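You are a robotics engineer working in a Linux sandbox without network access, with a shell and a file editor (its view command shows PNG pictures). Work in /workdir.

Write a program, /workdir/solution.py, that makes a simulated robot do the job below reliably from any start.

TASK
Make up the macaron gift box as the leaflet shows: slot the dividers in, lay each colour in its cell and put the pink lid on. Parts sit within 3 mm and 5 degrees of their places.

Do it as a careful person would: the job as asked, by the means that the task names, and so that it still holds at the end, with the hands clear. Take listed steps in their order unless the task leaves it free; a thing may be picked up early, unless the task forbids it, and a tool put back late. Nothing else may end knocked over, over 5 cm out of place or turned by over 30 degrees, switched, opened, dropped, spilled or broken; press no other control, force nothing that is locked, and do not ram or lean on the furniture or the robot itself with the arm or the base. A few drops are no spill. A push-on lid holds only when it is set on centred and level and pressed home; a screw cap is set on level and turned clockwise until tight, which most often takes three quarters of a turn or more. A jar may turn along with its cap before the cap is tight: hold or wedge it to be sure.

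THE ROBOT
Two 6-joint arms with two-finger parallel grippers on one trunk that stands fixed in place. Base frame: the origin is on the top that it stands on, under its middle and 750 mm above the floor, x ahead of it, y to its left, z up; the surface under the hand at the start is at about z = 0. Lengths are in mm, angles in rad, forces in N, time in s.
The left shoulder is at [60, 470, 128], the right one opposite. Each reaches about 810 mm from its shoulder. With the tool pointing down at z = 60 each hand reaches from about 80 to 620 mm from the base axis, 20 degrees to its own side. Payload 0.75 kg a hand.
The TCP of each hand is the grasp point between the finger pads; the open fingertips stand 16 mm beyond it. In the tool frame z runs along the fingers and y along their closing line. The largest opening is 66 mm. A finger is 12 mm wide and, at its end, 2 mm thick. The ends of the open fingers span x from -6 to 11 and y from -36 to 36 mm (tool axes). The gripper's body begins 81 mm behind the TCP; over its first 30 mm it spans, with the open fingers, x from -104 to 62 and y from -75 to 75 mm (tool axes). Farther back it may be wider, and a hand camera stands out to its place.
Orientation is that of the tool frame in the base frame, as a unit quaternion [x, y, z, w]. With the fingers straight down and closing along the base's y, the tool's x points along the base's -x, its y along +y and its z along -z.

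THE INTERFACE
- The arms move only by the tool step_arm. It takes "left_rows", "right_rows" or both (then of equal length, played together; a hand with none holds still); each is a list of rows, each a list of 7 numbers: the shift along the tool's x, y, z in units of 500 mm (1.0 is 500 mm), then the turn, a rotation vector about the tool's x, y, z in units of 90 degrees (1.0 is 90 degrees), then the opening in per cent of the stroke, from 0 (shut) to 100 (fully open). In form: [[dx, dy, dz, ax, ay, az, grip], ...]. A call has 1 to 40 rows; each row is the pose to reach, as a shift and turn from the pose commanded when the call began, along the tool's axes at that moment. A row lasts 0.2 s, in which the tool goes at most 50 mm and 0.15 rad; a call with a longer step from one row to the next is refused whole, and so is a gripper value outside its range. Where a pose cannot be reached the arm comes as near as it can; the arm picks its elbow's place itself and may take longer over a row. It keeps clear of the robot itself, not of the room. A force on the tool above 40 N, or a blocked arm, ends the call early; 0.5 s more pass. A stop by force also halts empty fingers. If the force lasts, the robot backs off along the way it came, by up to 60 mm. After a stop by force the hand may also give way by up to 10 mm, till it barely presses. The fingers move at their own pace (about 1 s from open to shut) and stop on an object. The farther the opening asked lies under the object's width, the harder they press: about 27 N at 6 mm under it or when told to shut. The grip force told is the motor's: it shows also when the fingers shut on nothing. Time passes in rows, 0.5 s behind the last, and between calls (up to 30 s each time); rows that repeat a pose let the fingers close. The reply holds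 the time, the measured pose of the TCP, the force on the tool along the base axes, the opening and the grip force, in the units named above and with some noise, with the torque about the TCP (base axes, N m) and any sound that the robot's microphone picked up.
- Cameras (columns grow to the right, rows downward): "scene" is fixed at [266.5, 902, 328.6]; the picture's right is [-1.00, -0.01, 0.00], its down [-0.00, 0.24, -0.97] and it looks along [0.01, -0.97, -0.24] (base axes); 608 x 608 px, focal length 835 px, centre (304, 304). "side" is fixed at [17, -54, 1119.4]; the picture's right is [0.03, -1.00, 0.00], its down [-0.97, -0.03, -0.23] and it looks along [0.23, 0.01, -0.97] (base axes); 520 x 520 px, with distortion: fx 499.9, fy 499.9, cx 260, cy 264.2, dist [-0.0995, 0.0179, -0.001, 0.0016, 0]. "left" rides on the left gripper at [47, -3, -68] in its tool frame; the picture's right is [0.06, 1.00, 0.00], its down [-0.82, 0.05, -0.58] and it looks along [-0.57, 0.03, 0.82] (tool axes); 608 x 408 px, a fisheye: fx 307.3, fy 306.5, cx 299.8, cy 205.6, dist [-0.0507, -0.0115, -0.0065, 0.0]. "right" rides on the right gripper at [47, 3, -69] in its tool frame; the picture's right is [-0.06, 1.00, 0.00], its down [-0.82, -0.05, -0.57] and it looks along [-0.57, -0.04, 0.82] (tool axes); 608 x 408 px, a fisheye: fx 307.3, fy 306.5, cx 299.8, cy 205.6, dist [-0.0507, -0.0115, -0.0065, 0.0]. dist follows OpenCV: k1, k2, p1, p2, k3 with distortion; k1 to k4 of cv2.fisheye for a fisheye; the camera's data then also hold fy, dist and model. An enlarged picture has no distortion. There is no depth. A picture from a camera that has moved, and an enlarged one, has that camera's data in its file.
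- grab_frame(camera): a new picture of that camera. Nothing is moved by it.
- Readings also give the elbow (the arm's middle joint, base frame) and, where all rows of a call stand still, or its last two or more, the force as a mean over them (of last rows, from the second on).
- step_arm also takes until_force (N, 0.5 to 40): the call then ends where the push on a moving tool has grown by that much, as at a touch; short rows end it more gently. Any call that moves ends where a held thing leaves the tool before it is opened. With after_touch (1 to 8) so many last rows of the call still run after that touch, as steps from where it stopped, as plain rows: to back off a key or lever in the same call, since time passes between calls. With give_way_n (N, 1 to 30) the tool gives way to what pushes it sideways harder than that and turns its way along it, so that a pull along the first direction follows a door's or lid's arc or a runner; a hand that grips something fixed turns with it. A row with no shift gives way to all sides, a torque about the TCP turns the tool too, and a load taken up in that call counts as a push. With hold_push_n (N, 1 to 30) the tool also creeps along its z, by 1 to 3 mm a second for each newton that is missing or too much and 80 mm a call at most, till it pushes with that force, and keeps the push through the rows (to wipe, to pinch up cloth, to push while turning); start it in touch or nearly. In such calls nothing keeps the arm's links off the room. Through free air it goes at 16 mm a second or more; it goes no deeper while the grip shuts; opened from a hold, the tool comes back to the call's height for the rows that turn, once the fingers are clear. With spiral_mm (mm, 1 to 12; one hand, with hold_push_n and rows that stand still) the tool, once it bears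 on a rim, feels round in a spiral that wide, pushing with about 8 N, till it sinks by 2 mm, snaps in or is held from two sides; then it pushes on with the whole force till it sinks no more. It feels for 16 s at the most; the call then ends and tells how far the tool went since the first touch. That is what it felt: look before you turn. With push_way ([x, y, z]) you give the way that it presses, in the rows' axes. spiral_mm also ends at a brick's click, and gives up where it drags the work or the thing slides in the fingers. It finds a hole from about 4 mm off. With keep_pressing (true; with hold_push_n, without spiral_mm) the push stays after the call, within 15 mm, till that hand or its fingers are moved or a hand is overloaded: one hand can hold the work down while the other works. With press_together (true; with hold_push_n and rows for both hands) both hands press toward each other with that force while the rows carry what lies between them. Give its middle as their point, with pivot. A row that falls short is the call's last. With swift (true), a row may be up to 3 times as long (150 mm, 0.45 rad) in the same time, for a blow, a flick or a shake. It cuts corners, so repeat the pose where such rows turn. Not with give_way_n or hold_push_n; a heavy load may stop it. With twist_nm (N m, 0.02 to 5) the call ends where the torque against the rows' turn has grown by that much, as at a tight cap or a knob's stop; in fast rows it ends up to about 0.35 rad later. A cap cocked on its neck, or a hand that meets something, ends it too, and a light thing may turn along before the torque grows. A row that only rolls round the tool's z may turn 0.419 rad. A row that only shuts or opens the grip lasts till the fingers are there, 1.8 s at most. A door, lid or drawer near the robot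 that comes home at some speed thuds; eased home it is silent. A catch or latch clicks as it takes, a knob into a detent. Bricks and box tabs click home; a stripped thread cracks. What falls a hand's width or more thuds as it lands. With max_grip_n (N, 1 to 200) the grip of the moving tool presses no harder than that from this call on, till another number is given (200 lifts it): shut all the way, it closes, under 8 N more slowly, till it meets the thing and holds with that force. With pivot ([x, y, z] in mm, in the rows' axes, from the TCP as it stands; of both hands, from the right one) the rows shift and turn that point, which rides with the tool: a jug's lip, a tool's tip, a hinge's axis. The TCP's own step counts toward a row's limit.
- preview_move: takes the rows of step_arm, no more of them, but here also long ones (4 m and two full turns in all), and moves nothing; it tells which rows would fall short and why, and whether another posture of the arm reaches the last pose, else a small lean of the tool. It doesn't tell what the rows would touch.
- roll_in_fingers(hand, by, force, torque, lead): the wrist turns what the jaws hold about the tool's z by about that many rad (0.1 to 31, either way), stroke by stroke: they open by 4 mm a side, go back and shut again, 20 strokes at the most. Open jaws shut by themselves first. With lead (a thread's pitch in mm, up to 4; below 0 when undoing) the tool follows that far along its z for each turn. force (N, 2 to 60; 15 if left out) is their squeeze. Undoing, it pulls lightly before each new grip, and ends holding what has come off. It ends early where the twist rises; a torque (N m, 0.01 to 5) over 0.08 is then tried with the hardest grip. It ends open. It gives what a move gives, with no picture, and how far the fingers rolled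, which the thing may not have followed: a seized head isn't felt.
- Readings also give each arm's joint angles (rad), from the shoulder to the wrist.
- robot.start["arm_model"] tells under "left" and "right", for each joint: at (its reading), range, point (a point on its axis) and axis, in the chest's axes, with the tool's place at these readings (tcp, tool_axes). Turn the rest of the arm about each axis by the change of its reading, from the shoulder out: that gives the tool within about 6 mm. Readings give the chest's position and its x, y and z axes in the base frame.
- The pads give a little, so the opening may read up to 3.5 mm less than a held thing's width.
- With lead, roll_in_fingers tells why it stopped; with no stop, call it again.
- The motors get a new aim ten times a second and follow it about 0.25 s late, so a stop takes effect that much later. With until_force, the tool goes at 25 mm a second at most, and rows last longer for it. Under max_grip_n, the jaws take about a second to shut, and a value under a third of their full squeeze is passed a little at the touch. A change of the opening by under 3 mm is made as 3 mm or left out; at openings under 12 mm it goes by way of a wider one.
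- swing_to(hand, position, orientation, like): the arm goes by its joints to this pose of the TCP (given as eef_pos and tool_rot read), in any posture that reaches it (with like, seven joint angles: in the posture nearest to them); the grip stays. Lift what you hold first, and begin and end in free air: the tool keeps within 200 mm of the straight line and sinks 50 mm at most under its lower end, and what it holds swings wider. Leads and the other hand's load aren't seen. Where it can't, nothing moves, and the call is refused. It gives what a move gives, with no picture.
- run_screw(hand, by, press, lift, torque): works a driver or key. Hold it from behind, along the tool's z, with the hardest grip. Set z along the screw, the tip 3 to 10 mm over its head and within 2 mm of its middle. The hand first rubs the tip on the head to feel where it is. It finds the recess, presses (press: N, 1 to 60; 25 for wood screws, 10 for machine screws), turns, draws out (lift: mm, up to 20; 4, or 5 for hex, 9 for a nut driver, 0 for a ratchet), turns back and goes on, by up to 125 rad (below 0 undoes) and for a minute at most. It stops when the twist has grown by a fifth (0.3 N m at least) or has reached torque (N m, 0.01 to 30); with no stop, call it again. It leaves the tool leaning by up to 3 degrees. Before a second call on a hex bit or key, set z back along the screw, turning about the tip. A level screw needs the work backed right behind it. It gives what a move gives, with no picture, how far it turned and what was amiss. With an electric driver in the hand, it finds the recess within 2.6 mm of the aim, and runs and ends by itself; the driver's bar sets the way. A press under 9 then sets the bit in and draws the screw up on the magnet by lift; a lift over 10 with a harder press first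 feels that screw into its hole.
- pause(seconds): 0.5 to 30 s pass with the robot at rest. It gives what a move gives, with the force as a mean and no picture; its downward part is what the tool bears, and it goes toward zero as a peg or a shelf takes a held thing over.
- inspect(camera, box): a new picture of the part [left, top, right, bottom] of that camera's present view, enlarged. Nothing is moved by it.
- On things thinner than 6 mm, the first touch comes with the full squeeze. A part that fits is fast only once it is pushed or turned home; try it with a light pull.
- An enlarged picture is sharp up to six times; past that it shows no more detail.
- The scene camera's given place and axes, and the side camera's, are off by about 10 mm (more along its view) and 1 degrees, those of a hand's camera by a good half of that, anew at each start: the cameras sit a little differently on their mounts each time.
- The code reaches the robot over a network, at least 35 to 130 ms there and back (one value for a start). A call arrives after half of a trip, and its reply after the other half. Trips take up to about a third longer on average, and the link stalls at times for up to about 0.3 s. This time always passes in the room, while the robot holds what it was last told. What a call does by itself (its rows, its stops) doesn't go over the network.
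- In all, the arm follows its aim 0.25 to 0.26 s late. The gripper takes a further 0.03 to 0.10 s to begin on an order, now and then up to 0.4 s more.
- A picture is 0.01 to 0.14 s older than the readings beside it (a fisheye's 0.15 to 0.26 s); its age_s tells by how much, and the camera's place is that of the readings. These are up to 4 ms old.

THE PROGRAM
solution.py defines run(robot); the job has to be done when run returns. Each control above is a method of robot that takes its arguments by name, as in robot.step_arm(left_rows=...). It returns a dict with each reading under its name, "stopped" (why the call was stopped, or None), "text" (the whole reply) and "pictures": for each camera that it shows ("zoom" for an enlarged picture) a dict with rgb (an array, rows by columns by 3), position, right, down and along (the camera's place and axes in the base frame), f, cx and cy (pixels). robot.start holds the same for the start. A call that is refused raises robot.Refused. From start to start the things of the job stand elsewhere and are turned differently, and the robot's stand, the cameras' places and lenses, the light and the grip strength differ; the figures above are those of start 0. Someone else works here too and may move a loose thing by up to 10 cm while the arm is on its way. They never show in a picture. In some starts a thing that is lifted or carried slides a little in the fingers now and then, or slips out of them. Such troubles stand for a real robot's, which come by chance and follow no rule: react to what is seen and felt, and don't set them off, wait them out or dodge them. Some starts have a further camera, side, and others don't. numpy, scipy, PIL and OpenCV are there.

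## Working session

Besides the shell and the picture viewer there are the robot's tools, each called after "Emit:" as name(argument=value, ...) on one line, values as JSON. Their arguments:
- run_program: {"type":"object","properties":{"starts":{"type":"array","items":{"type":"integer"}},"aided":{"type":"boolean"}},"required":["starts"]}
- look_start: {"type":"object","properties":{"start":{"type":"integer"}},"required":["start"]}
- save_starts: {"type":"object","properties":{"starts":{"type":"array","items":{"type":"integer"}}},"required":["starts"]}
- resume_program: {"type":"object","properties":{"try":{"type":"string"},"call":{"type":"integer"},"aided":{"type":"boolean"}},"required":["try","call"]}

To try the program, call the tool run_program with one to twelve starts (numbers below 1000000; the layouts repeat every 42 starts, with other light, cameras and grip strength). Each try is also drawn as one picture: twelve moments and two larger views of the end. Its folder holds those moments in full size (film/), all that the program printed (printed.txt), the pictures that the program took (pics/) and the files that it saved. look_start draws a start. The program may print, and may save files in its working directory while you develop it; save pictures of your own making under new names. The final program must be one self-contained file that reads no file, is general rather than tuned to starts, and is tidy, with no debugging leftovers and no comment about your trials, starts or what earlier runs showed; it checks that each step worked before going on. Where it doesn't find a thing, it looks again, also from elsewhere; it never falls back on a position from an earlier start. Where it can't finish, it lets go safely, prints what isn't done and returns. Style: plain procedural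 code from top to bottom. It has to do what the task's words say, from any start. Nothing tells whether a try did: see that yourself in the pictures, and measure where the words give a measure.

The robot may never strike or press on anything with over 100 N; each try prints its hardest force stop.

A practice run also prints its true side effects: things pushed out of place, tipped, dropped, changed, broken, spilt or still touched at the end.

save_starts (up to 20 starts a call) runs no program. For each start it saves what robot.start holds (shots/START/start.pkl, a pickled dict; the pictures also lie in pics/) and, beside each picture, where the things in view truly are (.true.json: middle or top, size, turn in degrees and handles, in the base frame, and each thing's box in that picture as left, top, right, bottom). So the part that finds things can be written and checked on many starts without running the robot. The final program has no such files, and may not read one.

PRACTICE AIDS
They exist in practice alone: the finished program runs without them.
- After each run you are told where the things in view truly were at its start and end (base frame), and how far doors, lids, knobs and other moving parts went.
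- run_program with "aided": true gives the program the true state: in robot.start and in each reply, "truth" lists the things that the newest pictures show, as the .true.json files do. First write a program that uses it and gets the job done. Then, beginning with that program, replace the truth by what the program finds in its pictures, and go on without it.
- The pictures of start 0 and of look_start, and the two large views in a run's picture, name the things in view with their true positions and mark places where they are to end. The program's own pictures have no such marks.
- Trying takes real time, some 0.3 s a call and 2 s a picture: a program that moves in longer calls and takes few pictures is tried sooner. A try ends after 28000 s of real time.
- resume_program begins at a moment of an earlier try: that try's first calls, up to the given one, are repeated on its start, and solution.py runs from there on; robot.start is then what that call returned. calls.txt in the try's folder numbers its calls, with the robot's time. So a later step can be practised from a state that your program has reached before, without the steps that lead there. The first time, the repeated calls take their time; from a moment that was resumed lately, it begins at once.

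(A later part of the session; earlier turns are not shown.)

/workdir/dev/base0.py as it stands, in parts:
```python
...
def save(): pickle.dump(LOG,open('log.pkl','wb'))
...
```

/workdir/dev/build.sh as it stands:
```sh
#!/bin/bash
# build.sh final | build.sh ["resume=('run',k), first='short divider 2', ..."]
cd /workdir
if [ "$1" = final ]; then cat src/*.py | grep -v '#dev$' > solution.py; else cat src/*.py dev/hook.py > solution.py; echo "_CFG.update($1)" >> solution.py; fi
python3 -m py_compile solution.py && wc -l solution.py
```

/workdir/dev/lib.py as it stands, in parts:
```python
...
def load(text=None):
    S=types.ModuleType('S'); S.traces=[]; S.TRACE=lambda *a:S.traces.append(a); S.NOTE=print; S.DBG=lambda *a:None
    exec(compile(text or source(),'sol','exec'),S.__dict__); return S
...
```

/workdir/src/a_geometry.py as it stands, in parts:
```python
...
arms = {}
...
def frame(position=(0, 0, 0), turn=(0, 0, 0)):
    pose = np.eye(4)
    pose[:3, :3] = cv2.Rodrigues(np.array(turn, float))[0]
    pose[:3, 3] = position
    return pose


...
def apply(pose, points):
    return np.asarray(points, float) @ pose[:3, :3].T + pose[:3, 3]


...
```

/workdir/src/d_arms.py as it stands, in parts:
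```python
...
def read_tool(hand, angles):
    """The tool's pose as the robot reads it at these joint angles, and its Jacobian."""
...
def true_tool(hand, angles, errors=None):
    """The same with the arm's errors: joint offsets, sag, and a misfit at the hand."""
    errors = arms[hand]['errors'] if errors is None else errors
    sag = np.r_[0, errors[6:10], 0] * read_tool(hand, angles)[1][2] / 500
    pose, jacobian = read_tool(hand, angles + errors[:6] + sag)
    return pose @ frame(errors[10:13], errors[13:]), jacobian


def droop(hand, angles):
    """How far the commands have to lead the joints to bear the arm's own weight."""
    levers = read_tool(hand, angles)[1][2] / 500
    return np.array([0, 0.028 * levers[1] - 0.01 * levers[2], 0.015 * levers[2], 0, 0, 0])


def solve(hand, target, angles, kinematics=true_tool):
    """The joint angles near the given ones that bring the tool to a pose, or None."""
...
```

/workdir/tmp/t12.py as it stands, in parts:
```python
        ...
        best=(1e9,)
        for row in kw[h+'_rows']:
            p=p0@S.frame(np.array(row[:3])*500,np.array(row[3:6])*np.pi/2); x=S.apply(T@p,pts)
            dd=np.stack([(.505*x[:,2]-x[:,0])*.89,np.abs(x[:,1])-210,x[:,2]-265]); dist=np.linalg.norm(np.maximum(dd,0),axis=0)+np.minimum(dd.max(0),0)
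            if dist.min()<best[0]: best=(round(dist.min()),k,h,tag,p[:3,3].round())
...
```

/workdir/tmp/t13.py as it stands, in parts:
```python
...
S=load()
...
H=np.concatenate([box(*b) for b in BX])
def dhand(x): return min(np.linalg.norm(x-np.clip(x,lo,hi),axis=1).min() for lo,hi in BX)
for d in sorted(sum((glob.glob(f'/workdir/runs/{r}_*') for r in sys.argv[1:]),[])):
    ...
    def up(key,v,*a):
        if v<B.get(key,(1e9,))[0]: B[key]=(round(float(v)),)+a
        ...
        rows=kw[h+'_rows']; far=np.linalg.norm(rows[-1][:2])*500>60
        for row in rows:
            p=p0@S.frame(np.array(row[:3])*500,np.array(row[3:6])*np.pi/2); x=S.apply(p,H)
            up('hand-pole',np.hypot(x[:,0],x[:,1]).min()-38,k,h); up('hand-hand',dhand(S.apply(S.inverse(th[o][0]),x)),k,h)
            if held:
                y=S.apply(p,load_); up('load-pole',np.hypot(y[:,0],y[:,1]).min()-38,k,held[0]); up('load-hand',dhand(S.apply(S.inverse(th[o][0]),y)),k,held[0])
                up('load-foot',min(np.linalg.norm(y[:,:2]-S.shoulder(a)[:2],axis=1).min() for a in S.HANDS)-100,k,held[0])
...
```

```bash
cd /workdir; python3 - <<'E'
s=open('tmp/t13.py').read()
s=s.replace("""        for row in rows:
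            p=p0@S.frame(np.array(row[:3])*500,np.array(row[3:6])*np.pi/2); x=S.apply(p,H)
""","""        A=L['snaps'][k]['arms'][h]; S.arms[h].update(A); q_=A['command']; c0=S.read_tool(h,q_)[0]
        for row in rows if np.abs(rows[-1][:6]).max()>.03 else rows[:0]:
            q2=S.solve(h,c0@S.frame(np.array(row[:3])*500,np.array(row[3:6])*np.pi/2),q_,S.read_tool); q_=q_ if q2 is None else q2
            p=S.true_tool(h,q_-S.droop(h,q_))[0]; x=S.apply(p,H)
""")
s=s.replace("up('hand-pole',np.hypot(x[:,0],x[:,1]).min()-38,k,h)","up('hand-pole',dpole(x),k,h)").replace("np.hypot(y[:,0],y[:,1]).min()-38","dpole(y)")
s=s.replace("def dhand(x)","""PO=np.load('/workdir/tmp/pole.npy')
def dpole(x): return (np.hypot(x[:,0]-PO[0]-PO[2]*x[:,2],x[:,1]-PO[1]-PO[3]*x[:,2])-np.where(x[:,2]<90,38,14)).min()
def dhand(x)""")
open('tmp/t13.py','w').write(s)
E
cat > tmp/t14.py <<'E'
import pickle,glob,numpy as np,cv2
rows=[];ims=[]
for s in range(32):
    try: p=pickle.load(open(f'/workdir/shots/{s}/start.pkl','rb'))['pictures']['scene']
    except Exception: continue
    im=cv2.GaussianBlur(p['rgb'].astype(np.float32),(0,0),1); R=np.array([p['right'],p['down'],p['along']]); o=np.array(p['position'])
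    def pr(x):
        c=(x-o)@R.T; return c[:,:2]/c[:,2:]*p['f']+(p['cx'],p['cy'])
    rows.append((im,pr))
def score(P):
    z=np.arange(130,420,10.); x=np.c_[P[0]+P[2]*z,P[1]+P[3]*z,z]; t=0
    for im,pr in rows:
        u=pr(x).round().astype(int); ok=np.all((u>=0)&(u<im.shape[1::-1]),1); c=im[u[ok,1],u[ok,0]]
        t+=np.clip(np.log((c[:,2]+5)/(c[:,0]+5)),0,.3).sum()
    return t
from itertools import product
b=max(((score(P),P) for P in product(range(-20,41,10),range(-20,21,10),np.arange(-.4,.11,.05),np.arange(-.2,.21,.1))))
b=max(((score(P),P) for P in product(b[1][0]+np.arange(-8,9,4),b[1][1]+np.arange(-8,9,4),b[1][2]+np.arange(-.04,.05,.02),b[1][3]+np.arange(-.08,.09,.04))))
print(b,score((0,0,0,0))); np.save('/workdir/tmp/pole.npy',np.array(b[1]))
E
python3 tmp/t14.py; python3 tmp/t13.py 032 031
```

```text
(np.float32(23.199814), (np.int64(30), np.int64(6), np.float64(-0.35000000000000003), np.float64(-0.2))) 15.386804
start54 {'thing': (14, 429, 'lid', 'red macaron 1')}
start55 {'thing': (14, 453, 'lid', 'orange macaron 2')}
start56 {'thing': (14, 450, 'lid', 'red macaron 1')}
start57 {'thing': (14, 447, 'lid', 'red macaron 1')}
start58 {'thing': (14, 421, 'lid', 'red macaron 1')}
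start59 {'thing': (14, 448, 'lid', 'red macaron 1')}
start60 {'thing': (14, 431, 'lid', 'red macaron 1')}
start61 {'thing': (13, 409, 'lid', 'red macaron 1')}
start62 {'thing': (14, 465, 'lid', 'red macaron 1')}
start63 {'thing': (14, 420, 'lid', 'red macaron 1')}
start64 {'thing': (14, 425, 'lid', 'red macaron 1')}
start65 {'thing': (14, 428, 'lid', 'red macaron 1')}
start103 {'thing': (14, 447, 'lid', 'red macaron 1')}
start66 {'thing': (14, 451, 'lid', 'orange macaron 2')}
start67 {'thing': (14, 416, 'lid', 'orange macaron 2')}
start69 {'thing': (14, 455, 'lid', 'red macaron 1')}
start70 {'thing': (14, 420, 'lid', 'red macaron 1')}
start73 {'thing': (14, 436, 'lid', 'red macaron 1')}
start94 {'thing': (14, 432, 'lid', 'red macaron 1'), 'load-pole': (14, 59, 'box')}
start97 {'thing': (14, 425, 'lid', 'orange macaron 2')}
```

```bash
cd /workdir; python3 - <<'E'
s=open('tmp/t12.py').read()
s=s.replace("""        for row in kw[h+'_rows']:
            p=p0@S.frame(np.array(row[:3])*500,np.array(row[3:6])*np.pi/2); x=S.apply(T@p,pts)
""","""        A=L['snaps'][k]['arms'][h]; S.arms[h].update(A); q_=A['command']; c0=S.read_tool(h,q_)[0]; rows=kw[h+'_rows']
        for row in rows if np.abs(rows[-1][:6]).max()>.02 else rows[:0]:
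            q2=S.solve(h,c0@S.frame(np.array(row[:3])*500,np.array(row[3:6])*np.pi/2),q_,S.read_tool); q_=q_ if q2 is None else q2
            p=S.true_tool(h,q_-S.droop(h,q_))[0]; x=S.apply(T@p,pts)
""")
open('tmp/t12.py','w').write(s)
E
python3 tmp/t12.py 032 030 028 | sed 's/array//g'; python3 -c "
import numpy as np; np.save('tmp/pole.npy',np.array([0,0,-.1,0.]))"; python3 tmp/t13.py 032 031_start5[59] | sed "s/'thing[^)]*)//"
```

```text
028_start47 86
028_start48 100
028_start49 91
028_start50 151
030_start51 158
030_start52 46
030_start53 [(35, 58, 'right', 'box', ([287.,   7.,  40.])), (38, 189, 'left', '', ([425., 253., 101.])), (42, 188, 'left', '', ([429., 253., 114.]))]
032_start103 50
032_start66 [(30, 302, 'left', '', ([388., 200.,  29.])), (38, 300, 'left', '', ([389., 201.,  49.])), (38, 306, 'left', 'orange macaron 1', ([393., 195.,  47.]))]
032_start69 72
032_start70 55
032_start73 [(38, 23, 'right', '', ([ 547., -293.,  162.]))]
032_start94 46
032_start97 [(21, 423, 'right', 'lid', ([ 584., -313.,  109.])), (23, 424, 'right', 'lid', ([ 574., -316.,  101.])), (40, 23, 'right', '', ([ 575., -337.,  162.]))]
start103 {}
start66 {}
start67 {}
start69 {}
start70 {}
start73 {}
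start94 {}
start97 {}
```

```bash
cd /workdir; grep -n "lies (75, -25)" runs/032_start97/notes.txt | tail -1; dev/build.sh "resume=('032_start97',406), first='put_lid_on', anew=False, tries=7, drop=dict(names=['lid'], range=[(385,386)], p=1)"
```

```text
221:[412] lies (75, -25) [-0.58 -1.01  0.37]
1921 solution.py
```

```bash
cd /workdir; dev/build.sh "resume=('032_start97',412), first='put_lid_on', anew=False, tries=7, drop=dict(names=['lid'], range=[(385,386)], p=1)"
```

```text
1921 solution.py
```

Emit:
resume_program(try="032_start97", call=412)

```text
start 97: the program ran to its end; ended at 832 s after 58 calls; force stops 0; side effects: none; picture: runs/033_start97/film.png
truly, at the start (base frame, mm): gift box middle [368.0, 40.0, 13.0], turned -89.0 degrees; long divider middle [338.0, -281.0, 20.0], turned -102.0 degrees; short divider middle [244.0, -261.0, 20.0], turned -102.0 degrees; short divider middle [275.0, -267.0, 20.0], turned -102.0 degrees; short divider middle [306.0, -274.0, 20.0], turned -102.0 degrees; red macaron middle [369.0, 318.0, 17.0], turned -93.0 degrees; orange macaron middle [439.0, 241.0, 17.0], turned -56.0 degrees; blue macaron middle [300.0, 394.0, 17.0], turned -19.0 degrees; beige macaron middle [293.0, 248.0, 17.0], turned 18.0 degrees; blue macaron middle [366.0, 245.0, 17.0], turned -82.0 degrees; beige macaron middle [373.0, 391.0, 17.0], turned -45.0 degrees; red macaron middle [442.0, 314.0, 17.0], turned -8.0 degrees; orange macaron middle [297.0, 321.0, 17.0], turned 29.0 degrees; gift box lid middle [583.0, -325.0, 26.0], turned -114.0 degrees; square tray middle [369.0, 318.0, 6.0], turned -93.0 degrees; black macaron middle [446.0, 387.0, 17.0], turned -93.0 degrees
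truly, at the end (base frame, mm): gift box middle [220.0, -9.0, 13.0], turned 178.0 degrees; long divider middle [220.0, -9.0, 16.0], turned -2.0 degrees; short divider middle [271.0, -11.0, 16.0], turned -92.0 degrees; short divider middle [170.0, -7.0, 16.0], turned -92.0 degrees; short divider middle [220.0, -9.0, 16.0], turned -92.0 degrees; red macaron middle [296.0, 15.0, 17.0], turned -139.0 degrees; orange macaron middle [145.0, -31.0, 17.0], turned 48.0 degrees; blue macaron middle [195.0, 17.0, 17.0], turned -80.0 degrees; beige macaron middle [244.0, -34.0, 17.0], turned -13.0 degrees; blue macaron middle [295.0, -36.0, 17.0], turned -83.0 degrees; beige macaron middle [146.0, 19.0, 17.0], turned -16.0 degrees; red macaron middle [195.0, -32.0, 17.0], turned -69.0 degrees; orange macaron middle [246.0, 15.0, 17.0], turned -2.0 degrees; gift box lid middle [221.0, -9.0, 32.0], turned -2.0 degrees; square tray middle [369.0, 318.0, 6.0], turned -93.0 degrees; black macaron middle [446.0, 387.0, 17.0], turned -93.0 degrees
Trouble: the lid slipped out of the fingers.
The gift box is made up.
```

```bash
cd /workdir; grep -v -E "carry|watch box|calibrated|spot|refine" runs/033_start97/notes.txt | cut -c1-150; dev/build.sh "resume=('032_start97',412), first='put_lid_on', anew=False, tries=7, drop=dict(names=['lid'], range=[(590,591)], p=1)"
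```

```text
[11] take lid 17.8 [ 0.47 -0.11  0.11]
[13] PRACTICE DROP lid
[14] cut short right the held thing left the tool 
[14] TROUBLE the lid slipped out of the fingers 
[34] take lid 17.8 [-0.88 -0.22  0.45]
[37] lid [ 0.85 45.27]
[39] lid [ 0.92 30.33]
[41] lid [ 0.65 12.6 ]
[43] lid [0.77 0.42]
[45] lid [0.89 0.46]
[47] lid [0.48 0.32]
[52] lid [0.51 0.29]
[57] cpu 10
1921 solution.py
```

Emit:
resume_program(try="032_start97", call=412)

```text
start 97: the program ran to its end; ended at 840 s after 61 calls; force stops 0; side effects: none; picture: runs/034_start97/film.png
truly, at the start (base frame, mm): gift box middle [368.0, 40.0, 13.0], turned -89.0 degrees; long divider middle [338.0, -281.0, 20.0], turned -102.0 degrees; short divider middle [244.0, -261.0, 20.0], turned -102.0 degrees; short divider middle [275.0, -267.0, 20.0], turned -102.0 degrees; short divider middle [306.0, -274.0, 20.0], turned -102.0 degrees; red macaron middle [369.0, 318.0, 17.0], turned -93.0 degrees; orange macaron middle [439.0, 241.0, 17.0], turned -56.0 degrees; blue macaron middle [300.0, 394.0, 17.0], turned -19.0 degrees; beige macaron middle [293.0, 248.0, 17.0], turned 18.0 degrees; blue macaron middle [366.0, 245.0, 17.0], turned -82.0 degrees; beige macaron middle [373.0, 391.0, 17.0], turned -45.0 degrees; red macaron middle [442.0, 314.0, 17.0], turned -8.0 degrees; orange macaron middle [297.0, 321.0, 17.0], turned 29.0 degrees; gift box lid middle [583.0, -325.0, 26.0], turned -114.0 degrees; square tray middle [369.0, 318.0, 6.0], turned -93.0 degrees; black macaron middle [446.0, 387.0, 17.0], turned -93.0 degrees
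truly, at the end (base frame, mm): gift box middle [220.0, -9.0, 13.0], turned 178.0 degrees; long divider middle [220.0, -9.0, 16.0], turned -2.0 degrees; short divider middle [271.0, -11.0, 16.0], turned -92.0 degrees; short divider middle [170.0, -8.0, 16.0], turned -92.0 degrees; short divider middle [220.0, -9.0, 16.0], turned -92.0 degrees; red macaron middle [296.0, 15.0, 17.0], turned -139.0 degrees; orange macaron middle [145.0, -31.0, 17.0], turned 48.0 degrees; blue macaron middle [195.0, 16.0, 17.0], turned -79.0 degrees; beige macaron middle [244.0, -34.0, 17.0], turned -13.0 degrees; blue macaron middle [295.0, -37.0, 17.0], turned -83.0 degrees; beige macaron middle [146.0, 19.0, 17.0], turned -16.0 degrees; red macaron middle [195.0, -32.0, 17.0], turned -69.0 degrees; orange macaron middle [246.0, 15.0, 17.0], turned -2.0 degrees; gift box lid middle [220.0, -9.0, 32.0], turned 178.0 degrees; square tray middle [369.0, 318.0, 6.0], turned -93.0 degrees; black macaron middle [446.0, 387.0, 17.0], turned -93.0 degrees
Trouble: the lid slipped out of the fingers.
The gift box is made up.
```

```bash
cd /workdir; grep -v -E "carry|watch box|calibrated|spot|refine" runs/034_start97/notes.txt | cut -c1-150; dev/build.sh "resume=('032_start97',412), first='put_lid_on', anew=False, tries=7, drop=dict(names=['lid'], range=[(660,661)], p=1)"
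```

```text
[13] take lid 17.8 [-0.08 -0.8  -0.11]
[15] PRACTICE DROP lid
[16] cut short right the held thing left the tool 
[16] TROUBLE the lid slipped out of the fingers 
[37] take lid 17.8 [0.37 0.83 1.1 ]
[40] lid [ 1.7  45.73]
[42] lid [ 0.61 30.04]
[44] lid [ 0.71 12.8 ]
[46] lid [0.41 0.39]
[48] lid [0.71 0.64]
[50] lid [0.46 0.53]
[55] lid [0.42 0.47]
[60] cpu 11
1921 solution.py
```

Emit:
resume_program(try="032_start97", call=412)

```text
start 97: the program ran to its end; ended at 860 s after 73 calls; force stops 0; side effects: none; picture: runs/035_start97/film.png
truly, at the start (base frame, mm): gift box middle [368.0, 40.0, 13.0], turned -89.0 degrees; long divider middle [338.0, -281.0, 20.0], turned -102.0 degrees; short divider middle [244.0, -261.0, 20.0], turned -102.0 degrees; short divider middle [275.0, -267.0, 20.0], turned -102.0 degrees; short divider middle [306.0, -274.0, 20.0], turned -102.0 degrees; red macaron middle [369.0, 318.0, 17.0], turned -93.0 degrees; orange macaron middle [439.0, 241.0, 17.0], turned -56.0 degrees; blue macaron middle [300.0, 394.0, 17.0], turned -19.0 degrees; beige macaron middle [293.0, 248.0, 17.0], turned 18.0 degrees; blue macaron middle [366.0, 245.0, 17.0], turned -82.0 degrees; beige macaron middle [373.0, 391.0, 17.0], turned -45.0 degrees; red macaron middle [442.0, 314.0, 17.0], turned -8.0 degrees; orange macaron middle [297.0, 321.0, 17.0], turned 29.0 degrees; gift box lid middle [583.0, -325.0, 26.0], turned -114.0 degrees; square tray middle [369.0, 318.0, 6.0], turned -93.0 degrees; black macaron middle [446.0, 387.0, 17.0], turned -93.0 degrees
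truly, at the end (base frame, mm): gift box middle [220.0, -9.0, 13.0], turned 178.0 degrees; long divider middle [220.0, -9.0, 16.0], turned -2.0 degrees; short divider middle [271.0, -11.0, 16.0], turned -92.0 degrees; short divider middle [170.0, -7.0, 16.0], turned -92.0 degrees; short divider middle [220.0, -9.0, 16.0], turned -92.0 degrees; red macaron middle [296.0, 15.0, 17.0], turned -139.0 degrees; orange macaron middle [145.0, -31.0, 17.0], turned 48.0 degrees; blue macaron middle [195.0, 17.0, 17.0], turned -80.0 degrees; beige macaron middle [244.0, -34.0, 17.0], turned -13.0 degrees; blue macaron middle [294.0, -36.0, 17.0], turned -83.0 degrees; beige macaron middle [146.0, 19.0, 17.0], turned -16.0 degrees; red macaron middle [195.0, -32.0, 17.0], turned -69.0 degrees; orange macaron middle [246.0, 15.0, 17.0], turned -2.0 degrees; gift box lid middle [221.0, -9.0, 32.0], turned 178.0 degrees; square tray middle [369.0, 318.0, 6.0], turned -93.0 degrees; black macaron middle [446.0, 387.0, 17.0], turned -93.0 degrees
Trouble: the lid slipped out of the fingers.
The gift box is made up.
```

```bash
cd /workdir; grep -v -E "carry|watch box|calibrated|spot|refine" runs/035_start97/notes.txt | cut -c1-150
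```

```text
[11] take lid 17.8 [-0.49  0.77  1.2 ]
[13] PRACTICE DROP lid
[14] cut short right the held thing left the tool 
[14] TROUBLE the lid slipped out of the fingers 
[40] lid [116.53  25.04]
[48] take lid 17.8 [ 0.1  -0.25 -0.17]
[51] lid [ 1.17 44.1 ]
[55] lid [ 1.37 29.02]
[57] lid [ 0.19 12.95]
[59] lid [0.35 0.71]
[61] lid [0.6  0.68]
[63] lid [0.59 0.74]
[68] lid [0.1  0.64]
[72] cpu 16
```

```bash
cd /workdir; dev/build.sh ""
```

```text
1921 solution.py
```

Emit:
run_program(starts=[84,85,86,87,88,89,90,91,92,93,71,72])

```text
start 84: the program ran to its end; ended at 759 s after 467 calls; force stops 0; side effects: none; picture: runs/036_start84/film.png
truly, at the start (base frame, mm): gift box middle [252.0, -35.0, 13.0], turned 130.0 degrees; long divider middle [287.0, -325.0, 20.0], turned -86.0 degrees; short divider middle [192.0, -332.0, 20.0], turned -86.0 degrees; short divider middle [224.0, -330.0, 20.0], turned -86.0 degrees; short divider middle [256.0, -327.0, 20.0], turned -86.0 degrees; red macaron middle [297.0, 273.0, 17.0], turned -67.0 degrees; orange macaron middle [393.0, 235.0, 17.0], turned -30.0 degrees; blue macaron middle [201.0, 311.0, 17.0], turned 7.0 degrees; beige macaron middle [259.0, 177.0, 17.0], turned 44.0 degrees; blue macaron middle [326.0, 206.0, 17.0], turned -56.0 degrees; beige macaron middle [268.0, 340.0, 17.0], turned -19.0 degrees; red macaron middle [364.0, 302.0, 17.0], turned 18.0 degrees; orange macaron middle [230.0, 244.0, 17.0], turned 55.0 degrees; gift box lid middle [477.0, -359.0, 26.0], turned 115.0 degrees; square tray middle [297.0, 273.0, 6.0], turned -67.0 degrees; leaflet middle [606.0, 24.0, 133.0], turned -86.0 degrees
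truly, at the end (base frame, mm): gift box middle [226.0, -12.0, 13.0], turned 180.0 degrees; long divider middle [227.0, -12.0, 16.0], turned 0.0 degrees; short divider middle [177.0, -12.0, 16.0], turned 90.0 degrees; short divider middle [277.0, -12.0, 16.0], turned -90.0 degrees; short divider middle [226.0, -12.0, 16.0], turned -90.0 degrees; red macaron middle [251.0, 13.0, 17.0], turned -97.0 degrees; orange macaron middle [202.0, -37.0, 17.0], turned -15.0 degrees; blue macaron middle [251.0, -37.0, 17.0], turned -23.0 degrees; beige macaron middle [202.0, 13.0, 17.0], turned 23.0 degrees; blue macaron middle [151.0, 14.0, 17.0], turned -41.0 degrees; beige macaron middle [302.0, -37.0, 17.0], turned -49.0 degrees; red macaron middle [152.0, -38.0, 17.0], turned -26.0 degrees; orange macaron middle [302.0, 13.0, 17.0], turned 40.0 degrees; gift box lid middle [227.0, -12.0, 32.0], turned 0.0 degrees; black macaron middle [335.0, 369.0, 17.0], turned -67.0 degrees; divider rack middle [243.0, -328.0, 8.0], turned -86.0 degrees
The gift box is made up.

start 85: the program ran to its end; ended at 741 s after 460 calls; force stops 0; side effects: none; picture: runs/036_start85/film.png
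truly, at the start (base frame, mm): gift box middle [445.0, -43.0, 13.0], turned 111.0 degrees; long divider middle [316.0, -350.0, 20.0], turned -80.0 degrees; short divider middle [221.0, -367.0, 20.0], turned -80.0 degrees; short divider middle [253.0, -362.0, 20.0], turned -80.0 degrees; short divider middle [284.0, -356.0, 20.0], turned -80.0 degrees; red macaron middle [303.0, 245.0, 17.0], turned -95.0 degrees; orange macaron middle [370.0, 167.0, 17.0], turned -58.0 degrees; blue macaron middle [237.0, 324.0, 17.0], turned -21.0 degrees; beige macaron middle [225.0, 178.0, 17.0], turned 16.0 degrees; blue macaron middle [298.0, 173.0, 17.0], turned -84.0 degrees; beige macaron middle [309.0, 318.0, 17.0], turned -47.0 degrees; red macaron middle [376.0, 240.0, 17.0], turned -10.0 degrees; orange macaron middle [231.0, 251.0, 17.0], turned 27.0 degrees; gift box lid middle [450.0, -351.0, 26.0], turned -80.0 degrees; square tray middle [303.0, 245.0, 6.0], turned -95.0 degrees; black macaron middle [382.0, 312.0, 17.0], turned -95.0 degrees
truly, at the end (base frame, mm): gift box middle [223.0, -2.0, 13.0], turned 179.0 degrees; long divider middle [223.0, -2.0, 16.0], turned -1.0 degrees; short divider middle [173.0, -1.0, 16.0], turned 89.0 degrees; short divider middle [273.0, -3.0, 16.0], turned -91.0 degrees; short divider middle [223.0, -2.0, 16.0], turned -91.0 degrees; red macaron middle [248.0, 22.0, 17.0], turned -126.0 degrees; orange macaron middle [198.0, -27.0, 17.0], turned -90.0 degrees; blue macaron middle [149.0, 25.0, 17.0], turned -23.0 degrees; beige macaron middle [199.0, 23.0, 17.0], turned -1.0 degrees; blue macaron middle [247.0, -28.0, 17.0], turned -95.0 degrees; beige macaron middle [297.0, -29.0, 17.0], turned -74.0 degrees; red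 macaron middle [147.0, -25.0, 17.0], turned -42.0 degrees; orange macaron middle [299.0, 21.0, 17.0], turned 11.0 degrees; gift box lid middle [224.0, -2.0, 32.0], turned -1.0 degrees; divider rack middle [268.0, -359.0, 8.0], turned -80.0 degrees; black macaron middle [382.0, 312.0, 17.0], turned -95.0 degrees
The gift box is made up.

start 86: the program ran to its end; ended at 717 s after 452 calls; force stops 0; side effects: none; picture: runs/036_start86/film.png
truly, at the start (base frame, mm): gift box middle [344.0, -16.0, 13.0], turned 180.0 degrees; long divider middle [315.0, -219.0, 20.0], turned -67.0 degrees; short divider middle [227.0, -256.0, 20.0], turned -67.0 degrees; short divider middle [256.0, -243.0, 20.0], turned -67.0 degrees; short divider middle [286.0, -231.0, 20.0], turned -67.0 degrees; red macaron middle [279.0, 275.0, 17.0], turned -76.0 degrees; orange macaron middle [367.0, 222.0, 17.0], turned -39.0 degrees; blue macaron middle [191.0, 328.0, 17.0], turned -2.0 degrees; beige macaron middle [226.0, 187.0, 17.0], turned 35.0 degrees; blue macaron middle [296.0, 204.0, 17.0], turned -65.0 degrees; beige macaron middle [262.0, 346.0, 17.0], turned -28.0 degrees; red macaron middle [350.0, 292.0, 17.0], turned 9.0 degrees; orange macaron middle [208.0, 257.0, 17.0], turned 46.0 degrees; gift box lid middle [478.0, -382.0, 26.0], turned -108.0 degrees; black macaron middle [332.0, 363.0, 17.0], turned -76.0 degrees; square tray middle [279.0, 275.0, 6.0], turned -76.0 degrees
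truly, at the end (base frame, mm): gift box middle [222.0, -2.0, 13.0], turned 180.0 degrees; long divider middle [222.0, -2.0, 16.0], turned 0.0 degrees; short divider middle [172.0, -1.0, 16.0], turned -90.0 degrees; short divider middle [272.0, -2.0, 16.0], turned -90.0 degrees; short divider middle [222.0, -2.0, 16.0], turned -90.0 degrees; red macaron middle [248.0, 23.0, 17.0], turned -107.0 degrees; orange macaron middle [197.0, -26.0, 17.0], turned -68.0 degrees; blue macaron middle [146.0, 23.0, 17.0], turned -2.0 degrees; beige macaron middle [197.0, 23.0, 17.0], turned 19.0 degrees; blue macaron middle [246.0, -27.0, 17.0], turned -96.0 degrees; beige macaron middle [297.0, -27.0, 17.0], turned -60.0 degrees; red macaron middle [147.0, -27.0, 17.0], turned -97.0 degrees; orange macaron middle [298.0, 23.0, 17.0], turned 30.0 degrees; gift box lid middle [222.0, -2.0, 32.0], turned 0.0 degrees; black macaron middle [332.0, 363.0, 17.0], turned -76.0 degrees; square tray middle [279.0, 275.0, 6.0], turned -76.0 degrees
The gift box is made up.

start 87: the program ran to its end; ended at 742 s after 460 calls; force stops 0; side effects: none; picture: runs/036_start87/film.png
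truly, at the start (base frame, mm): gift box middle [332.0, -12.0, 13.0], turned -162.0 degrees; long divider middle [363.0, -288.0, 20.0], turned -96.0 degrees; short divider middle [267.0, -278.0, 20.0], turned -96.0 degrees; short divider middle [299.0, -282.0, 20.0], turned -96.0 degrees; short divider middle [331.0, -285.0, 20.0], turned -96.0 degrees; red macaron middle [349.0, 222.0, 17.0], turned -85.0 degrees; orange macaron middle [428.0, 156.0, 17.0], turned -48.0 degrees; blue macaron middle [270.0, 289.0, 17.0], turned -11.0 degrees; beige macaron middle [282.0, 143.0, 17.0], turned 26.0 degrees; blue macaron middle [355.0, 150.0, 17.0], turned -74.0 degrees; beige macaron middle [342.0, 295.0, 17.0], turned -37.0 degrees; red macaron middle [421.0, 229.0, 17.0], turned 0.0 degrees; orange macaron middle [276.0, 216.0, 17.0], turned 37.0 degrees; gift box lid middle [524.0, -379.0, 26.0], turned 161.0 degrees; divider rack middle [315.0, -283.0, 8.0], turned -96.0 degrees; square tray middle [349.0, 222.0, 6.0], turned -85.0 degrees
truly, at the end (base frame, mm): gift box middle [222.0, -4.0, 13.0], turned -179.0 degrees; long divider middle [223.0, -4.0, 16.0], turned 0.0 degrees; short divider middle [172.0, -4.0, 16.0], turned -89.0 degrees; short divider middle [273.0, -3.0, 16.0], turned -89.0 degrees; short divider middle [222.0, -3.0, 16.0], turned -89.0 degrees; red macaron middle [148.0, -29.0, 17.0], turned 170.0 degrees; orange macaron middle [298.0, 22.0, 17.0], turned 147.0 degrees; blue macaron middle [248.0, -29.0, 17.0], turned -41.0 degrees; beige macaron middle [197.0, 21.0, 17.0], turned 11.0 degrees; blue macaron middle [147.0, 21.0, 17.0], turned -59.0 degrees; beige macaron middle [298.0, -29.0, 17.0], turned -67.0 degrees; red macaron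 middle [247.0, 23.0, 17.0], turned -164.0 degrees; orange macaron middle [198.0, -29.0, 17.0], turned 7.0 degrees; gift box lid middle [223.0, -4.0, 32.0], turned 1.0 degrees; divider rack middle [316.0, -283.0, 8.0], turned -96.0 degrees; black macaron middle [415.0, 302.0, 17.0], turned -85.0 degrees
The gift box is made up.

start 88: the program ran to its end; ended at 817 s after 527 calls; force stops 0; side effects: none; picture: runs/036_start88/film.png
truly, at the start (base frame, mm): gift box middle [266.0, -76.0, 13.0], turned 4.0 degrees; long divider middle [195.0, -304.0, 20.0], turned -123.0 degrees; short divider middle [114.0, -252.0, 20.0], turned -123.0 degrees; short divider middle [141.0, -269.0, 20.0], turned -123.0 degrees; short divider middle [168.0, -287.0, 20.0], turned -123.0 degrees; red macaron middle [188.0, 229.0, 17.0], turned -95.0 degrees; orange macaron middle [254.0, 150.0, 17.0], turned -58.0 degrees; blue macaron middle [122.0, 309.0, 17.0], turned -21.0 degrees; beige macaron middle [109.0, 163.0, 17.0], turned 16.0 degrees; blue macaron middle [181.0, 157.0, 17.0], turned -84.0 degrees; beige macaron middle [195.0, 302.0, 17.0], turned -47.0 degrees; red macaron middle [261.0, 222.0, 17.0], turned -10.0 degrees; orange macaron middle [116.0, 236.0, 17.0], turned 27.0 degrees; gift box lid middle [433.0, -368.0, 26.0], turned -108.0 degrees; black macaron middle [268.0, 295.0, 17.0], turned -95.0 degrees; square tray middle [188.0, 229.0, 6.0], turned -95.0 degrees
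truly, at the end (base frame, mm): gift box middle [204.0, 5.0, 13.0], turned 1.0 degrees; long divider middle [204.0, 5.0, 16.0], turned 1.0 degrees; short divider middle [154.0, 4.0, 16.0], turned -89.0 degrees; short divider middle [254.0, 6.0, 16.0], turned -89.0 degrees; short divider middle [204.0, 5.0, 16.0], turned -89.0 degrees; red macaron middle [228.0, 30.0, 17.0], turned -111.0 degrees; orange macaron middle [278.0, 31.0, 17.0], turned -71.0 degrees; blue macaron middle [230.0, -21.0, 17.0], turned 136.0 degrees; beige macaron middle [178.0, 30.0, 17.0], turned 18.0 degrees; blue macaron middle [127.0, 29.0, 17.0], turned -53.0 degrees; beige macaron middle [279.0, -18.0, 17.0], turned -62.0 degrees; red macaron middle [129.0, -22.0, 17.0], turned -99.0 degrees; orange macaron middle [178.0, -22.0, 17.0], turned 27.0 degrees; gift box lid middle [204.0, 5.0, 32.0], turned 1.0 degrees; black macaron middle [268.0, 295.0, 17.0], turned -95.0 degrees; divider rack middle [154.0, -278.0, 8.0], turned -123.0 degrees
Trouble: the blue macaron 2 slipped out of the fingers.
The gift box is made up.

start 89: the program ran to its end; ended at 771 s after 478 calls; force stops 0; side effects: none; picture: runs/036_start89/film.png
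truly, at the start (base frame, mm): gift box middle [303.0, -23.0, 13.0], turned 87.0 degrees; long divider middle [230.0, -272.0, 20.0], turned -110.0 degrees; short divider middle [139.0, -240.0, 20.0], turned -110.0 degrees; short divider middle [169.0, -251.0, 20.0], turned -110.0 degrees; short divider middle [199.0, -261.0, 20.0], turned -110.0 degrees; red macaron middle [336.0, 300.0, 17.0], turned -64.0 degrees; orange macaron middle [433.0, 267.0, 17.0], turned -27.0 degrees; blue macaron middle [238.0, 333.0, 17.0], turned 10.0 degrees; beige macaron middle [302.0, 202.0, 17.0], turned 47.0 degrees; blue macaron middle [368.0, 234.0, 17.0], turned -53.0 degrees; beige macaron middle [304.0, 365.0, 17.0], turned -16.0 degrees; red macaron middle [401.0, 332.0, 17.0], turned 21.0 degrees; orange macaron middle [270.0, 268.0, 17.0], turned 58.0 degrees; gift box lid middle [396.0, -314.0, 26.0], turned 101.0 degrees; square tray middle [336.0, 300.0, 6.0], turned -64.0 degrees; black macaron middle [369.0, 398.0, 17.0], turned -64.0 degrees
truly, at the end (base frame, mm): gift box middle [201.0, 0.0, 13.0], turned 179.0 degrees; long divider middle [202.0, 0.0, 16.0], turned -1.0 degrees; short divider middle [252.0, -1.0, 16.0], turned -91.0 degrees; short divider middle [151.0, 1.0, 16.0], turned -91.0 degrees; short divider middle [201.0, 0.0, 16.0], turned -91.0 degrees; red macaron middle [177.0, -24.0, 17.0], turned -47.0 degrees; orange macaron middle [125.0, -24.0, 17.0], turned 156.0 degrees; blue macaron middle [177.0, 26.0, 17.0], turned -21.0 degrees; beige macaron middle [126.0, 28.0, 17.0], turned 90.0 degrees; blue macaron middle [276.0, -27.0, 17.0], turned 108.0 degrees; beige macaron middle [225.0, -25.0, 17.0], turned -68.0 degrees; red macaron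 middle [277.0, 23.0, 17.0], turned -40.0 degrees; orange macaron middle [227.0, 24.0, 17.0], turned 43.0 degrees; gift box lid middle [202.0, 0.0, 32.0], turned 179.0 degrees; black macaron middle [369.0, 398.0, 17.0], turned -64.0 degrees; square tray middle [336.0, 300.0, 6.0], turned -64.0 degrees
Trouble: the blue macaron 1 slipped out of the fingers.
Trouble: the blue macaron 1 is no longer where it was.
The gift box is made up.

start 90: the program ran to its end; ended at 741 s after 461 calls; force stops 0; side effects: none; picture: runs/036_start90/film.png
truly, at the start (base frame, mm): gift box middle [395.0, -51.0, 13.0], turned -90.0 degrees; long divider middle [283.0, -223.0, 20.0], turned -89.0 degrees; short divider middle [187.0, -224.0, 20.0], turned -89.0 degrees; short divider middle [219.0, -223.0, 20.0], turned -89.0 degrees; short divider middle [251.0, -223.0, 20.0], turned -89.0 degrees; red macaron middle [230.0, 236.0, 17.0], turned -103.0 degrees; orange macaron middle [284.0, 148.0, 17.0], turned -66.0 degrees; blue macaron middle [176.0, 324.0, 17.0], turned -29.0 degrees; beige macaron middle [142.0, 182.0, 17.0], turned 8.0 degrees; blue macaron middle [213.0, 165.0, 17.0], turned -92.0 degrees; beige macaron middle [247.0, 307.0, 17.0], turned -55.0 degrees; red macaron middle [301.0, 219.0, 17.0], turned -18.0 degrees; orange macaron middle [159.0, 253.0, 17.0], turned 19.0 degrees; gift box lid middle [488.0, -355.0, 26.0], turned -101.0 degrees; divider rack middle [235.0, -223.0, 8.0], turned -89.0 degrees; black macaron middle [318.0, 290.0, 17.0], turned -103.0 degrees
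truly, at the end (base frame, mm): gift box middle [215.0, -2.0, 13.0], turned 179.0 degrees; long divider middle [215.0, -3.0, 16.0], turned -1.0 degrees; short divider middle [165.0, -2.0, 16.0], turned -91.0 degrees; short divider middle [265.0, -3.0, 16.0], turned -91.0 degrees; short divider middle [215.0, -2.0, 16.0], turned -91.0 degrees; red macaron middle [240.0, 23.0, 17.0], turned -120.0 degrees; orange macaron middle [291.0, 23.0, 17.0], turned -86.0 degrees; blue macaron middle [240.0, -28.0, 17.0], turned -45.0 degrees; beige macaron middle [289.0, -28.0, 17.0], turned 3.0 degrees; blue macaron middle [140.0, 24.0, 17.0], turned -64.0 degrees; beige macaron middle [190.0, 23.0, 17.0], turned -87.0 degrees; red macaron middle [140.0, -27.0, 17.0], turned -35.0 degrees; orange macaron middle [190.0, -27.0, 17.0], turned 0.0 degrees; gift box lid middle [215.0, -3.0, 32.0], turned 0.0 degrees; black macaron middle [318.0, 290.0, 17.0], turned -103.0 degrees; square tray middle [230.0, 236.0, 6.0], turned -103.0 degrees
Trouble: the orange macaron 1 is no longer where it was.
The gift box is made up.

start 91: the program ran to its end; ended at 807 s after 485 calls; force stops 0; side effects: none; picture: runs/036_start91/film.png
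truly, at the start (base frame, mm): gift box middle [208.0, -128.0, 13.0], turned -16.0 degrees; long divider middle [322.0, -336.0, 20.0], turned -70.0 degrees; short divider middle [232.0, -369.0, 20.0], turned -70.0 degrees; short divider middle [262.0, -358.0, 20.0], turned -70.0 degrees; short divider middle [292.0, -347.0, 20.0], turned -70.0 degrees; red macaron middle [396.0, 158.0, 17.0], turned -81.0 degrees; orange macaron middle [479.0, 97.0, 17.0], turned -44.0 degrees; blue macaron middle [313.0, 219.0, 17.0], turned -7.0 degrees; beige macaron middle [335.0, 75.0, 17.0], turned 30.0 degrees; blue macaron middle [407.0, 86.0, 17.0], turned -70.0 degrees; beige macaron middle [385.0, 230.0, 17.0], turned -33.0 degrees; red macaron middle [468.0, 169.0, 17.0], turned 4.0 degrees; orange macaron middle [324.0, 147.0, 17.0], turned 41.0 degrees; gift box lid middle [537.0, -359.0, 26.0], turned 142.0 degrees; square tray middle [396.0, 158.0, 6.0], turned -81.0 degrees; black macaron middle [457.0, 241.0, 17.0], turned -81.0 degrees
truly, at the end (base frame, mm): gift box middle [172.0, 15.0, 13.0], turned -60.0 degrees; long divider middle [172.0, 15.0, 16.0], turned -60.0 degrees; short divider middle [147.0, 58.0, 16.0], turned 30.0 degrees; short divider middle [197.0, -29.0, 16.0], turned 30.0 degrees; short divider middle [172.0, 15.0, 16.0], turned 30.0 degrees; red macaron middle [112.0, 67.0, 17.0], turned -21.0 degrees; orange macaron middle [231.0, -38.0, 17.0], turned 1.0 degrees; blue macaron middle [156.0, 93.0, 17.0], turned -22.0 degrees; beige macaron middle [188.0, -63.0, 17.0], turned 15.0 degrees; blue macaron middle [163.0, -19.0, 17.0], turned -173.0 degrees; beige macaron middle [180.0, 49.0, 17.0], turned -107.0 degrees; red macaron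 middle [206.0, 5.0, 17.0], turned 143.0 degrees; orange macaron middle [138.0, 24.0, 17.0], turned 11.0 degrees; gift box lid middle [172.0, 14.0, 32.0], turned -60.0 degrees; divider rack middle [280.0, -351.0, 8.0], turned -70.0 degrees; black macaron middle [457.0, 241.0, 17.0], turned -81.0 degrees
The gift box is made up.

start 92: the program ran to its end; ended at 775 s after 471 calls; force stops 0; side effects: none; picture: runs/036_start92/film.png
truly, at the start (base frame, mm): gift box middle [238.0, -14.0, 13.0], turned 168.0 degrees; long divider middle [247.0, -261.0, 20.0], turned -75.0 degrees; short divider middle [154.0, -286.0, 20.0], turned -75.0 degrees; short divider middle [185.0, -278.0, 20.0], turned -75.0 degrees; short divider middle [216.0, -269.0, 20.0], turned -75.0 degrees; red macaron middle [398.0, 293.0, 17.0], turned -88.0 degrees; orange macaron middle [474.0, 223.0, 17.0], turned -51.0 degrees; blue macaron middle [322.0, 363.0, 17.0], turned -14.0 degrees; beige macaron middle [328.0, 217.0, 17.0], turned 23.0 degrees; blue macaron middle [401.0, 220.0, 17.0], turned -77.0 degrees; beige macaron middle [395.0, 366.0, 17.0], turned -40.0 degrees; red macaron middle [471.0, 296.0, 17.0], turned -3.0 degrees; orange macaron middle [325.0, 290.0, 17.0], turned 34.0 degrees; gift box lid middle [438.0, -275.0, 26.0], turned -93.0 degrees; square tray middle [398.0, 293.0, 6.0], turned -88.0 degrees; black macaron middle [468.0, 369.0, 17.0], turned -88.0 degrees
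truly, at the end (base frame, mm): gift box middle [213.0, -4.0, 13.0], turned -180.0 degrees; long divider middle [213.0, -4.0, 16.0], turned 0.0 degrees; short divider middle [163.0, -4.0, 16.0], turned 90.0 degrees; short divider middle [263.0, -4.0, 16.0], turned -90.0 degrees; short divider middle [213.0, -4.0, 16.0], turned -90.0 degrees; red macaron middle [238.0, 22.0, 17.0], turned -134.0 degrees; orange macaron middle [288.0, 22.0, 17.0], turned 144.0 degrees; blue macaron middle [137.0, 21.0, 17.0], turned -29.0 degrees; beige macaron middle [188.0, 21.0, 17.0], turned -7.0 degrees; blue macaron middle [238.0, -28.0, 17.0], turned -46.0 degrees; beige macaron middle [289.0, -28.0, 17.0], turned -86.0 degrees; red macaron middle [139.0, -30.0, 17.0], turned -168.0 degrees; orange macaron middle [189.0, -29.0, 17.0], turned -11.0 degrees; gift box lid middle [213.0, -4.0, 32.0], turned -180.0 degrees; square tray middle [398.0, 293.0, 6.0], turned -88.0 degrees; black macaron middle [468.0, 369.0, 17.0], turned -88.0 degrees
The gift box is made up.

start 93: the program ran to its end; ended at 715 s after 443 calls; force stops 0; side effects: none; picture: runs/036_start93/film.png
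truly, at the start (base frame, mm): gift box middle [168.0, -48.0, 13.0], turned 94.0 degrees; long divider middle [243.0, -294.0, 20.0], turned -109.0 degrees; short divider middle [152.0, -263.0, 20.0], turned -109.0 degrees; short divider middle [182.0, -273.0, 20.0], turned -109.0 degrees; short divider middle [213.0, -283.0, 20.0], turned -109.0 degrees; red macaron middle [254.0, 247.0, 17.0], turned -73.0 degrees; orange macaron middle [345.0, 199.0, 17.0], turned -36.0 degrees; blue macaron middle [162.0, 295.0, 17.0], turned 1.0 degrees; beige macaron middle [206.0, 156.0, 17.0], turned 38.0 degrees; blue macaron middle [276.0, 177.0, 17.0], turned -62.0 degrees; beige macaron middle [232.0, 317.0, 17.0], turned -25.0 degrees; red macaron middle [324.0, 269.0, 17.0], turned 12.0 degrees; orange macaron middle [184.0, 225.0, 17.0], turned 49.0 degrees; gift box lid middle [408.0, -180.0, 26.0], turned -95.0 degrees; square tray middle [254.0, 247.0, 6.0], turned -73.0 degrees; black macaron middle [302.0, 339.0, 17.0], turned -73.0 degrees
truly, at the end (base frame, mm): gift box middle [217.0, -6.0, 13.0], turned -179.0 degrees; long divider middle [217.0, -6.0, 16.0], turned 1.0 degrees; short divider middle [167.0, -7.0, 16.0], turned -89.0 degrees; short divider middle [267.0, -5.0, 16.0], turned -89.0 degrees; short divider middle [217.0, -6.0, 16.0], turned -89.0 degrees; red macaron middle [242.0, 19.0, 17.0], turned -88.0 degrees; orange macaron middle [291.0, 19.0, 17.0], turned -50.0 degrees; blue macaron middle [242.0, -31.0, 17.0], turned -13.0 degrees; beige macaron middle [192.0, 19.0, 17.0], turned 23.0 degrees; blue macaron middle [142.0, 18.0, 17.0], turned -46.0 degrees; beige macaron middle [292.0, -30.0, 17.0], turned -54.0 degrees; red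 macaron middle [142.0, -33.0, 17.0], turned -32.0 degrees; orange macaron middle [193.0, -31.0, 17.0], turned 34.0 degrees; gift box lid middle [217.0, -7.0, 32.0], turned 1.0 degrees; black macaron middle [302.0, 339.0, 17.0], turned -73.0 degrees; divider rack middle [199.0, -279.0, 8.0], turned -109.0 degrees
The gift box is made up.

start 71: the program ran to its end; ended at 795 s after 468 calls; force stops 0; side effects: none; picture: runs/036_start71/film.png
truly, at the start (base frame, mm): gift box middle [227.0, -93.0, 13.0], turned 93.0 degrees; long divider middle [311.0, -336.0, 20.0], turned -101.0 degrees; short divider middle [217.0, -318.0, 20.0], turned -101.0 degrees; short divider middle [249.0, -324.0, 20.0], turned -101.0 degrees; short divider middle [280.0, -330.0, 20.0], turned -101.0 degrees; red macaron middle [249.0, 205.0, 17.0], turned -54.0 degrees; orange macaron middle [351.0, 190.0, 17.0], turned -17.0 degrees; blue macaron middle [147.0, 221.0, 17.0], turned 20.0 degrees; beige macaron middle [233.0, 103.0, 17.0], turned 57.0 degrees; blue macaron middle [292.0, 146.0, 17.0], turned -43.0 degrees; beige macaron middle [206.0, 264.0, 17.0], turned -6.0 degrees; red macaron middle [308.0, 248.0, 17.0], turned 31.0 degrees; orange macaron middle [190.0, 162.0, 17.0], turned 68.0 degrees; gift box lid middle [455.0, -236.0, 26.0], turned 111.0 degrees; square tray middle [249.0, 205.0, 6.0], turned -54.0 degrees; black macaron middle [265.0, 307.0, 17.0], turned -54.0 degrees
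truly, at the end (base frame, mm): gift box middle [198.0, -33.0, 13.0], turned -170.0 degrees; long divider middle [198.0, -33.0, 16.0], turned 10.0 degrees; short divider middle [148.0, -42.0, 16.0], turned -80.0 degrees; short divider middle [247.0, -24.0, 16.0], turned -80.0 degrees; short divider middle [198.0, -33.0, 16.0], turned -80.0 degrees; red macaron middle [128.0, -72.0, 17.0], turned -74.0 degrees; orange macaron middle [267.0, 5.0, 17.0], turned -35.0 degrees; blue macaron middle [119.0, -22.0, 17.0], turned 122.0 degrees; beige macaron middle [277.0, -45.0, 17.0], turned 54.0 degrees; blue macaron middle [226.0, -53.0, 17.0], turned -62.0 degrees; beige macaron middle [169.0, -14.0, 17.0], turned -25.0 degrees; red macaron middle [218.0, -5.0, 17.0], turned -3.0 degrees; orange macaron middle [177.0, -62.0, 17.0], turned 50.0 degrees; gift box lid middle [198.0, -33.0, 32.0], turned -170.0 degrees; black macaron middle [265.0, 307.0, 17.0], turned -54.0 degrees; divider rack middle [265.0, -327.0, 8.0], turned -101.0 degrees
The gift box is made up.

start 72: the program ran to its end; ended at 778 s after 494 calls; force stops 0; side effects: none; picture: runs/036_start72/film.png
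truly, at the start (base frame, mm): gift box middle [252.0, -70.0, 13.0], turned -179.0 degrees; long divider middle [178.0, -258.0, 20.0], turned -111.0 degrees; short divider middle [88.0, -224.0, 20.0], turned -111.0 degrees; short divider middle [118.0, -235.0, 20.0], turned -111.0 degrees; short divider middle [148.0, -247.0, 20.0], turned -111.0 degrees; red macaron middle [300.0, 216.0, 17.0], turned -101.0 degrees; orange macaron middle [358.0, 130.0, 17.0], turned -64.0 degrees; blue macaron middle [242.0, 301.0, 17.0], turned -27.0 degrees; beige macaron middle [215.0, 157.0, 17.0], turned 10.0 degrees; blue macaron middle [287.0, 144.0, 17.0], turned -90.0 degrees; beige macaron middle [314.0, 287.0, 17.0], turned -53.0 degrees; red macaron middle [372.0, 202.0, 17.0], turned -16.0 degrees; orange macaron middle [228.0, 229.0, 17.0], turned 21.0 degrees; gift box lid middle [332.0, -263.0, 26.0], turned -110.0 degrees; black macaron middle [385.0, 274.0, 17.0], turned -101.0 degrees; square tray middle [300.0, 216.0, 6.0], turned -101.0 degrees
truly, at the end (base frame, mm): gift box middle [218.0, 7.0, 13.0], turned 180.0 degrees; long divider middle [218.0, 7.0, 16.0], turned 0.0 degrees; short divider middle [168.0, 7.0, 16.0], turned -90.0 degrees; short divider middle [268.0, 7.0, 16.0], turned -90.0 degrees; short divider middle [218.0, 7.0, 16.0], turned -90.0 degrees; red macaron middle [243.0, 34.0, 17.0], turned -130.0 degrees; orange macaron middle [294.0, 33.0, 17.0], turned -78.0 degrees; blue macaron middle [243.0, -17.0, 17.0], turned -57.0 degrees; beige macaron middle [193.0, 33.0, 17.0], turned -4.0 degrees; blue macaron middle [143.0, 33.0, 17.0], turned -44.0 degrees; beige macaron middle [293.0, -18.0, 17.0], turned -83.0 degrees; red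 macaron middle [143.0, -17.0, 17.0], turned -120.0 degrees; orange macaron middle [193.0, -18.0, 17.0], turned 6.0 degrees; gift box lid middle [219.0, 8.0, 32.0], turned 0.0 degrees; black macaron middle [385.0, 274.0, 17.0], turned -101.0 degrees; square tray middle [300.0, 216.0, 6.0], turned -101.0 degrees
Trouble: the box is out of reach.
The gift box is made up.
```

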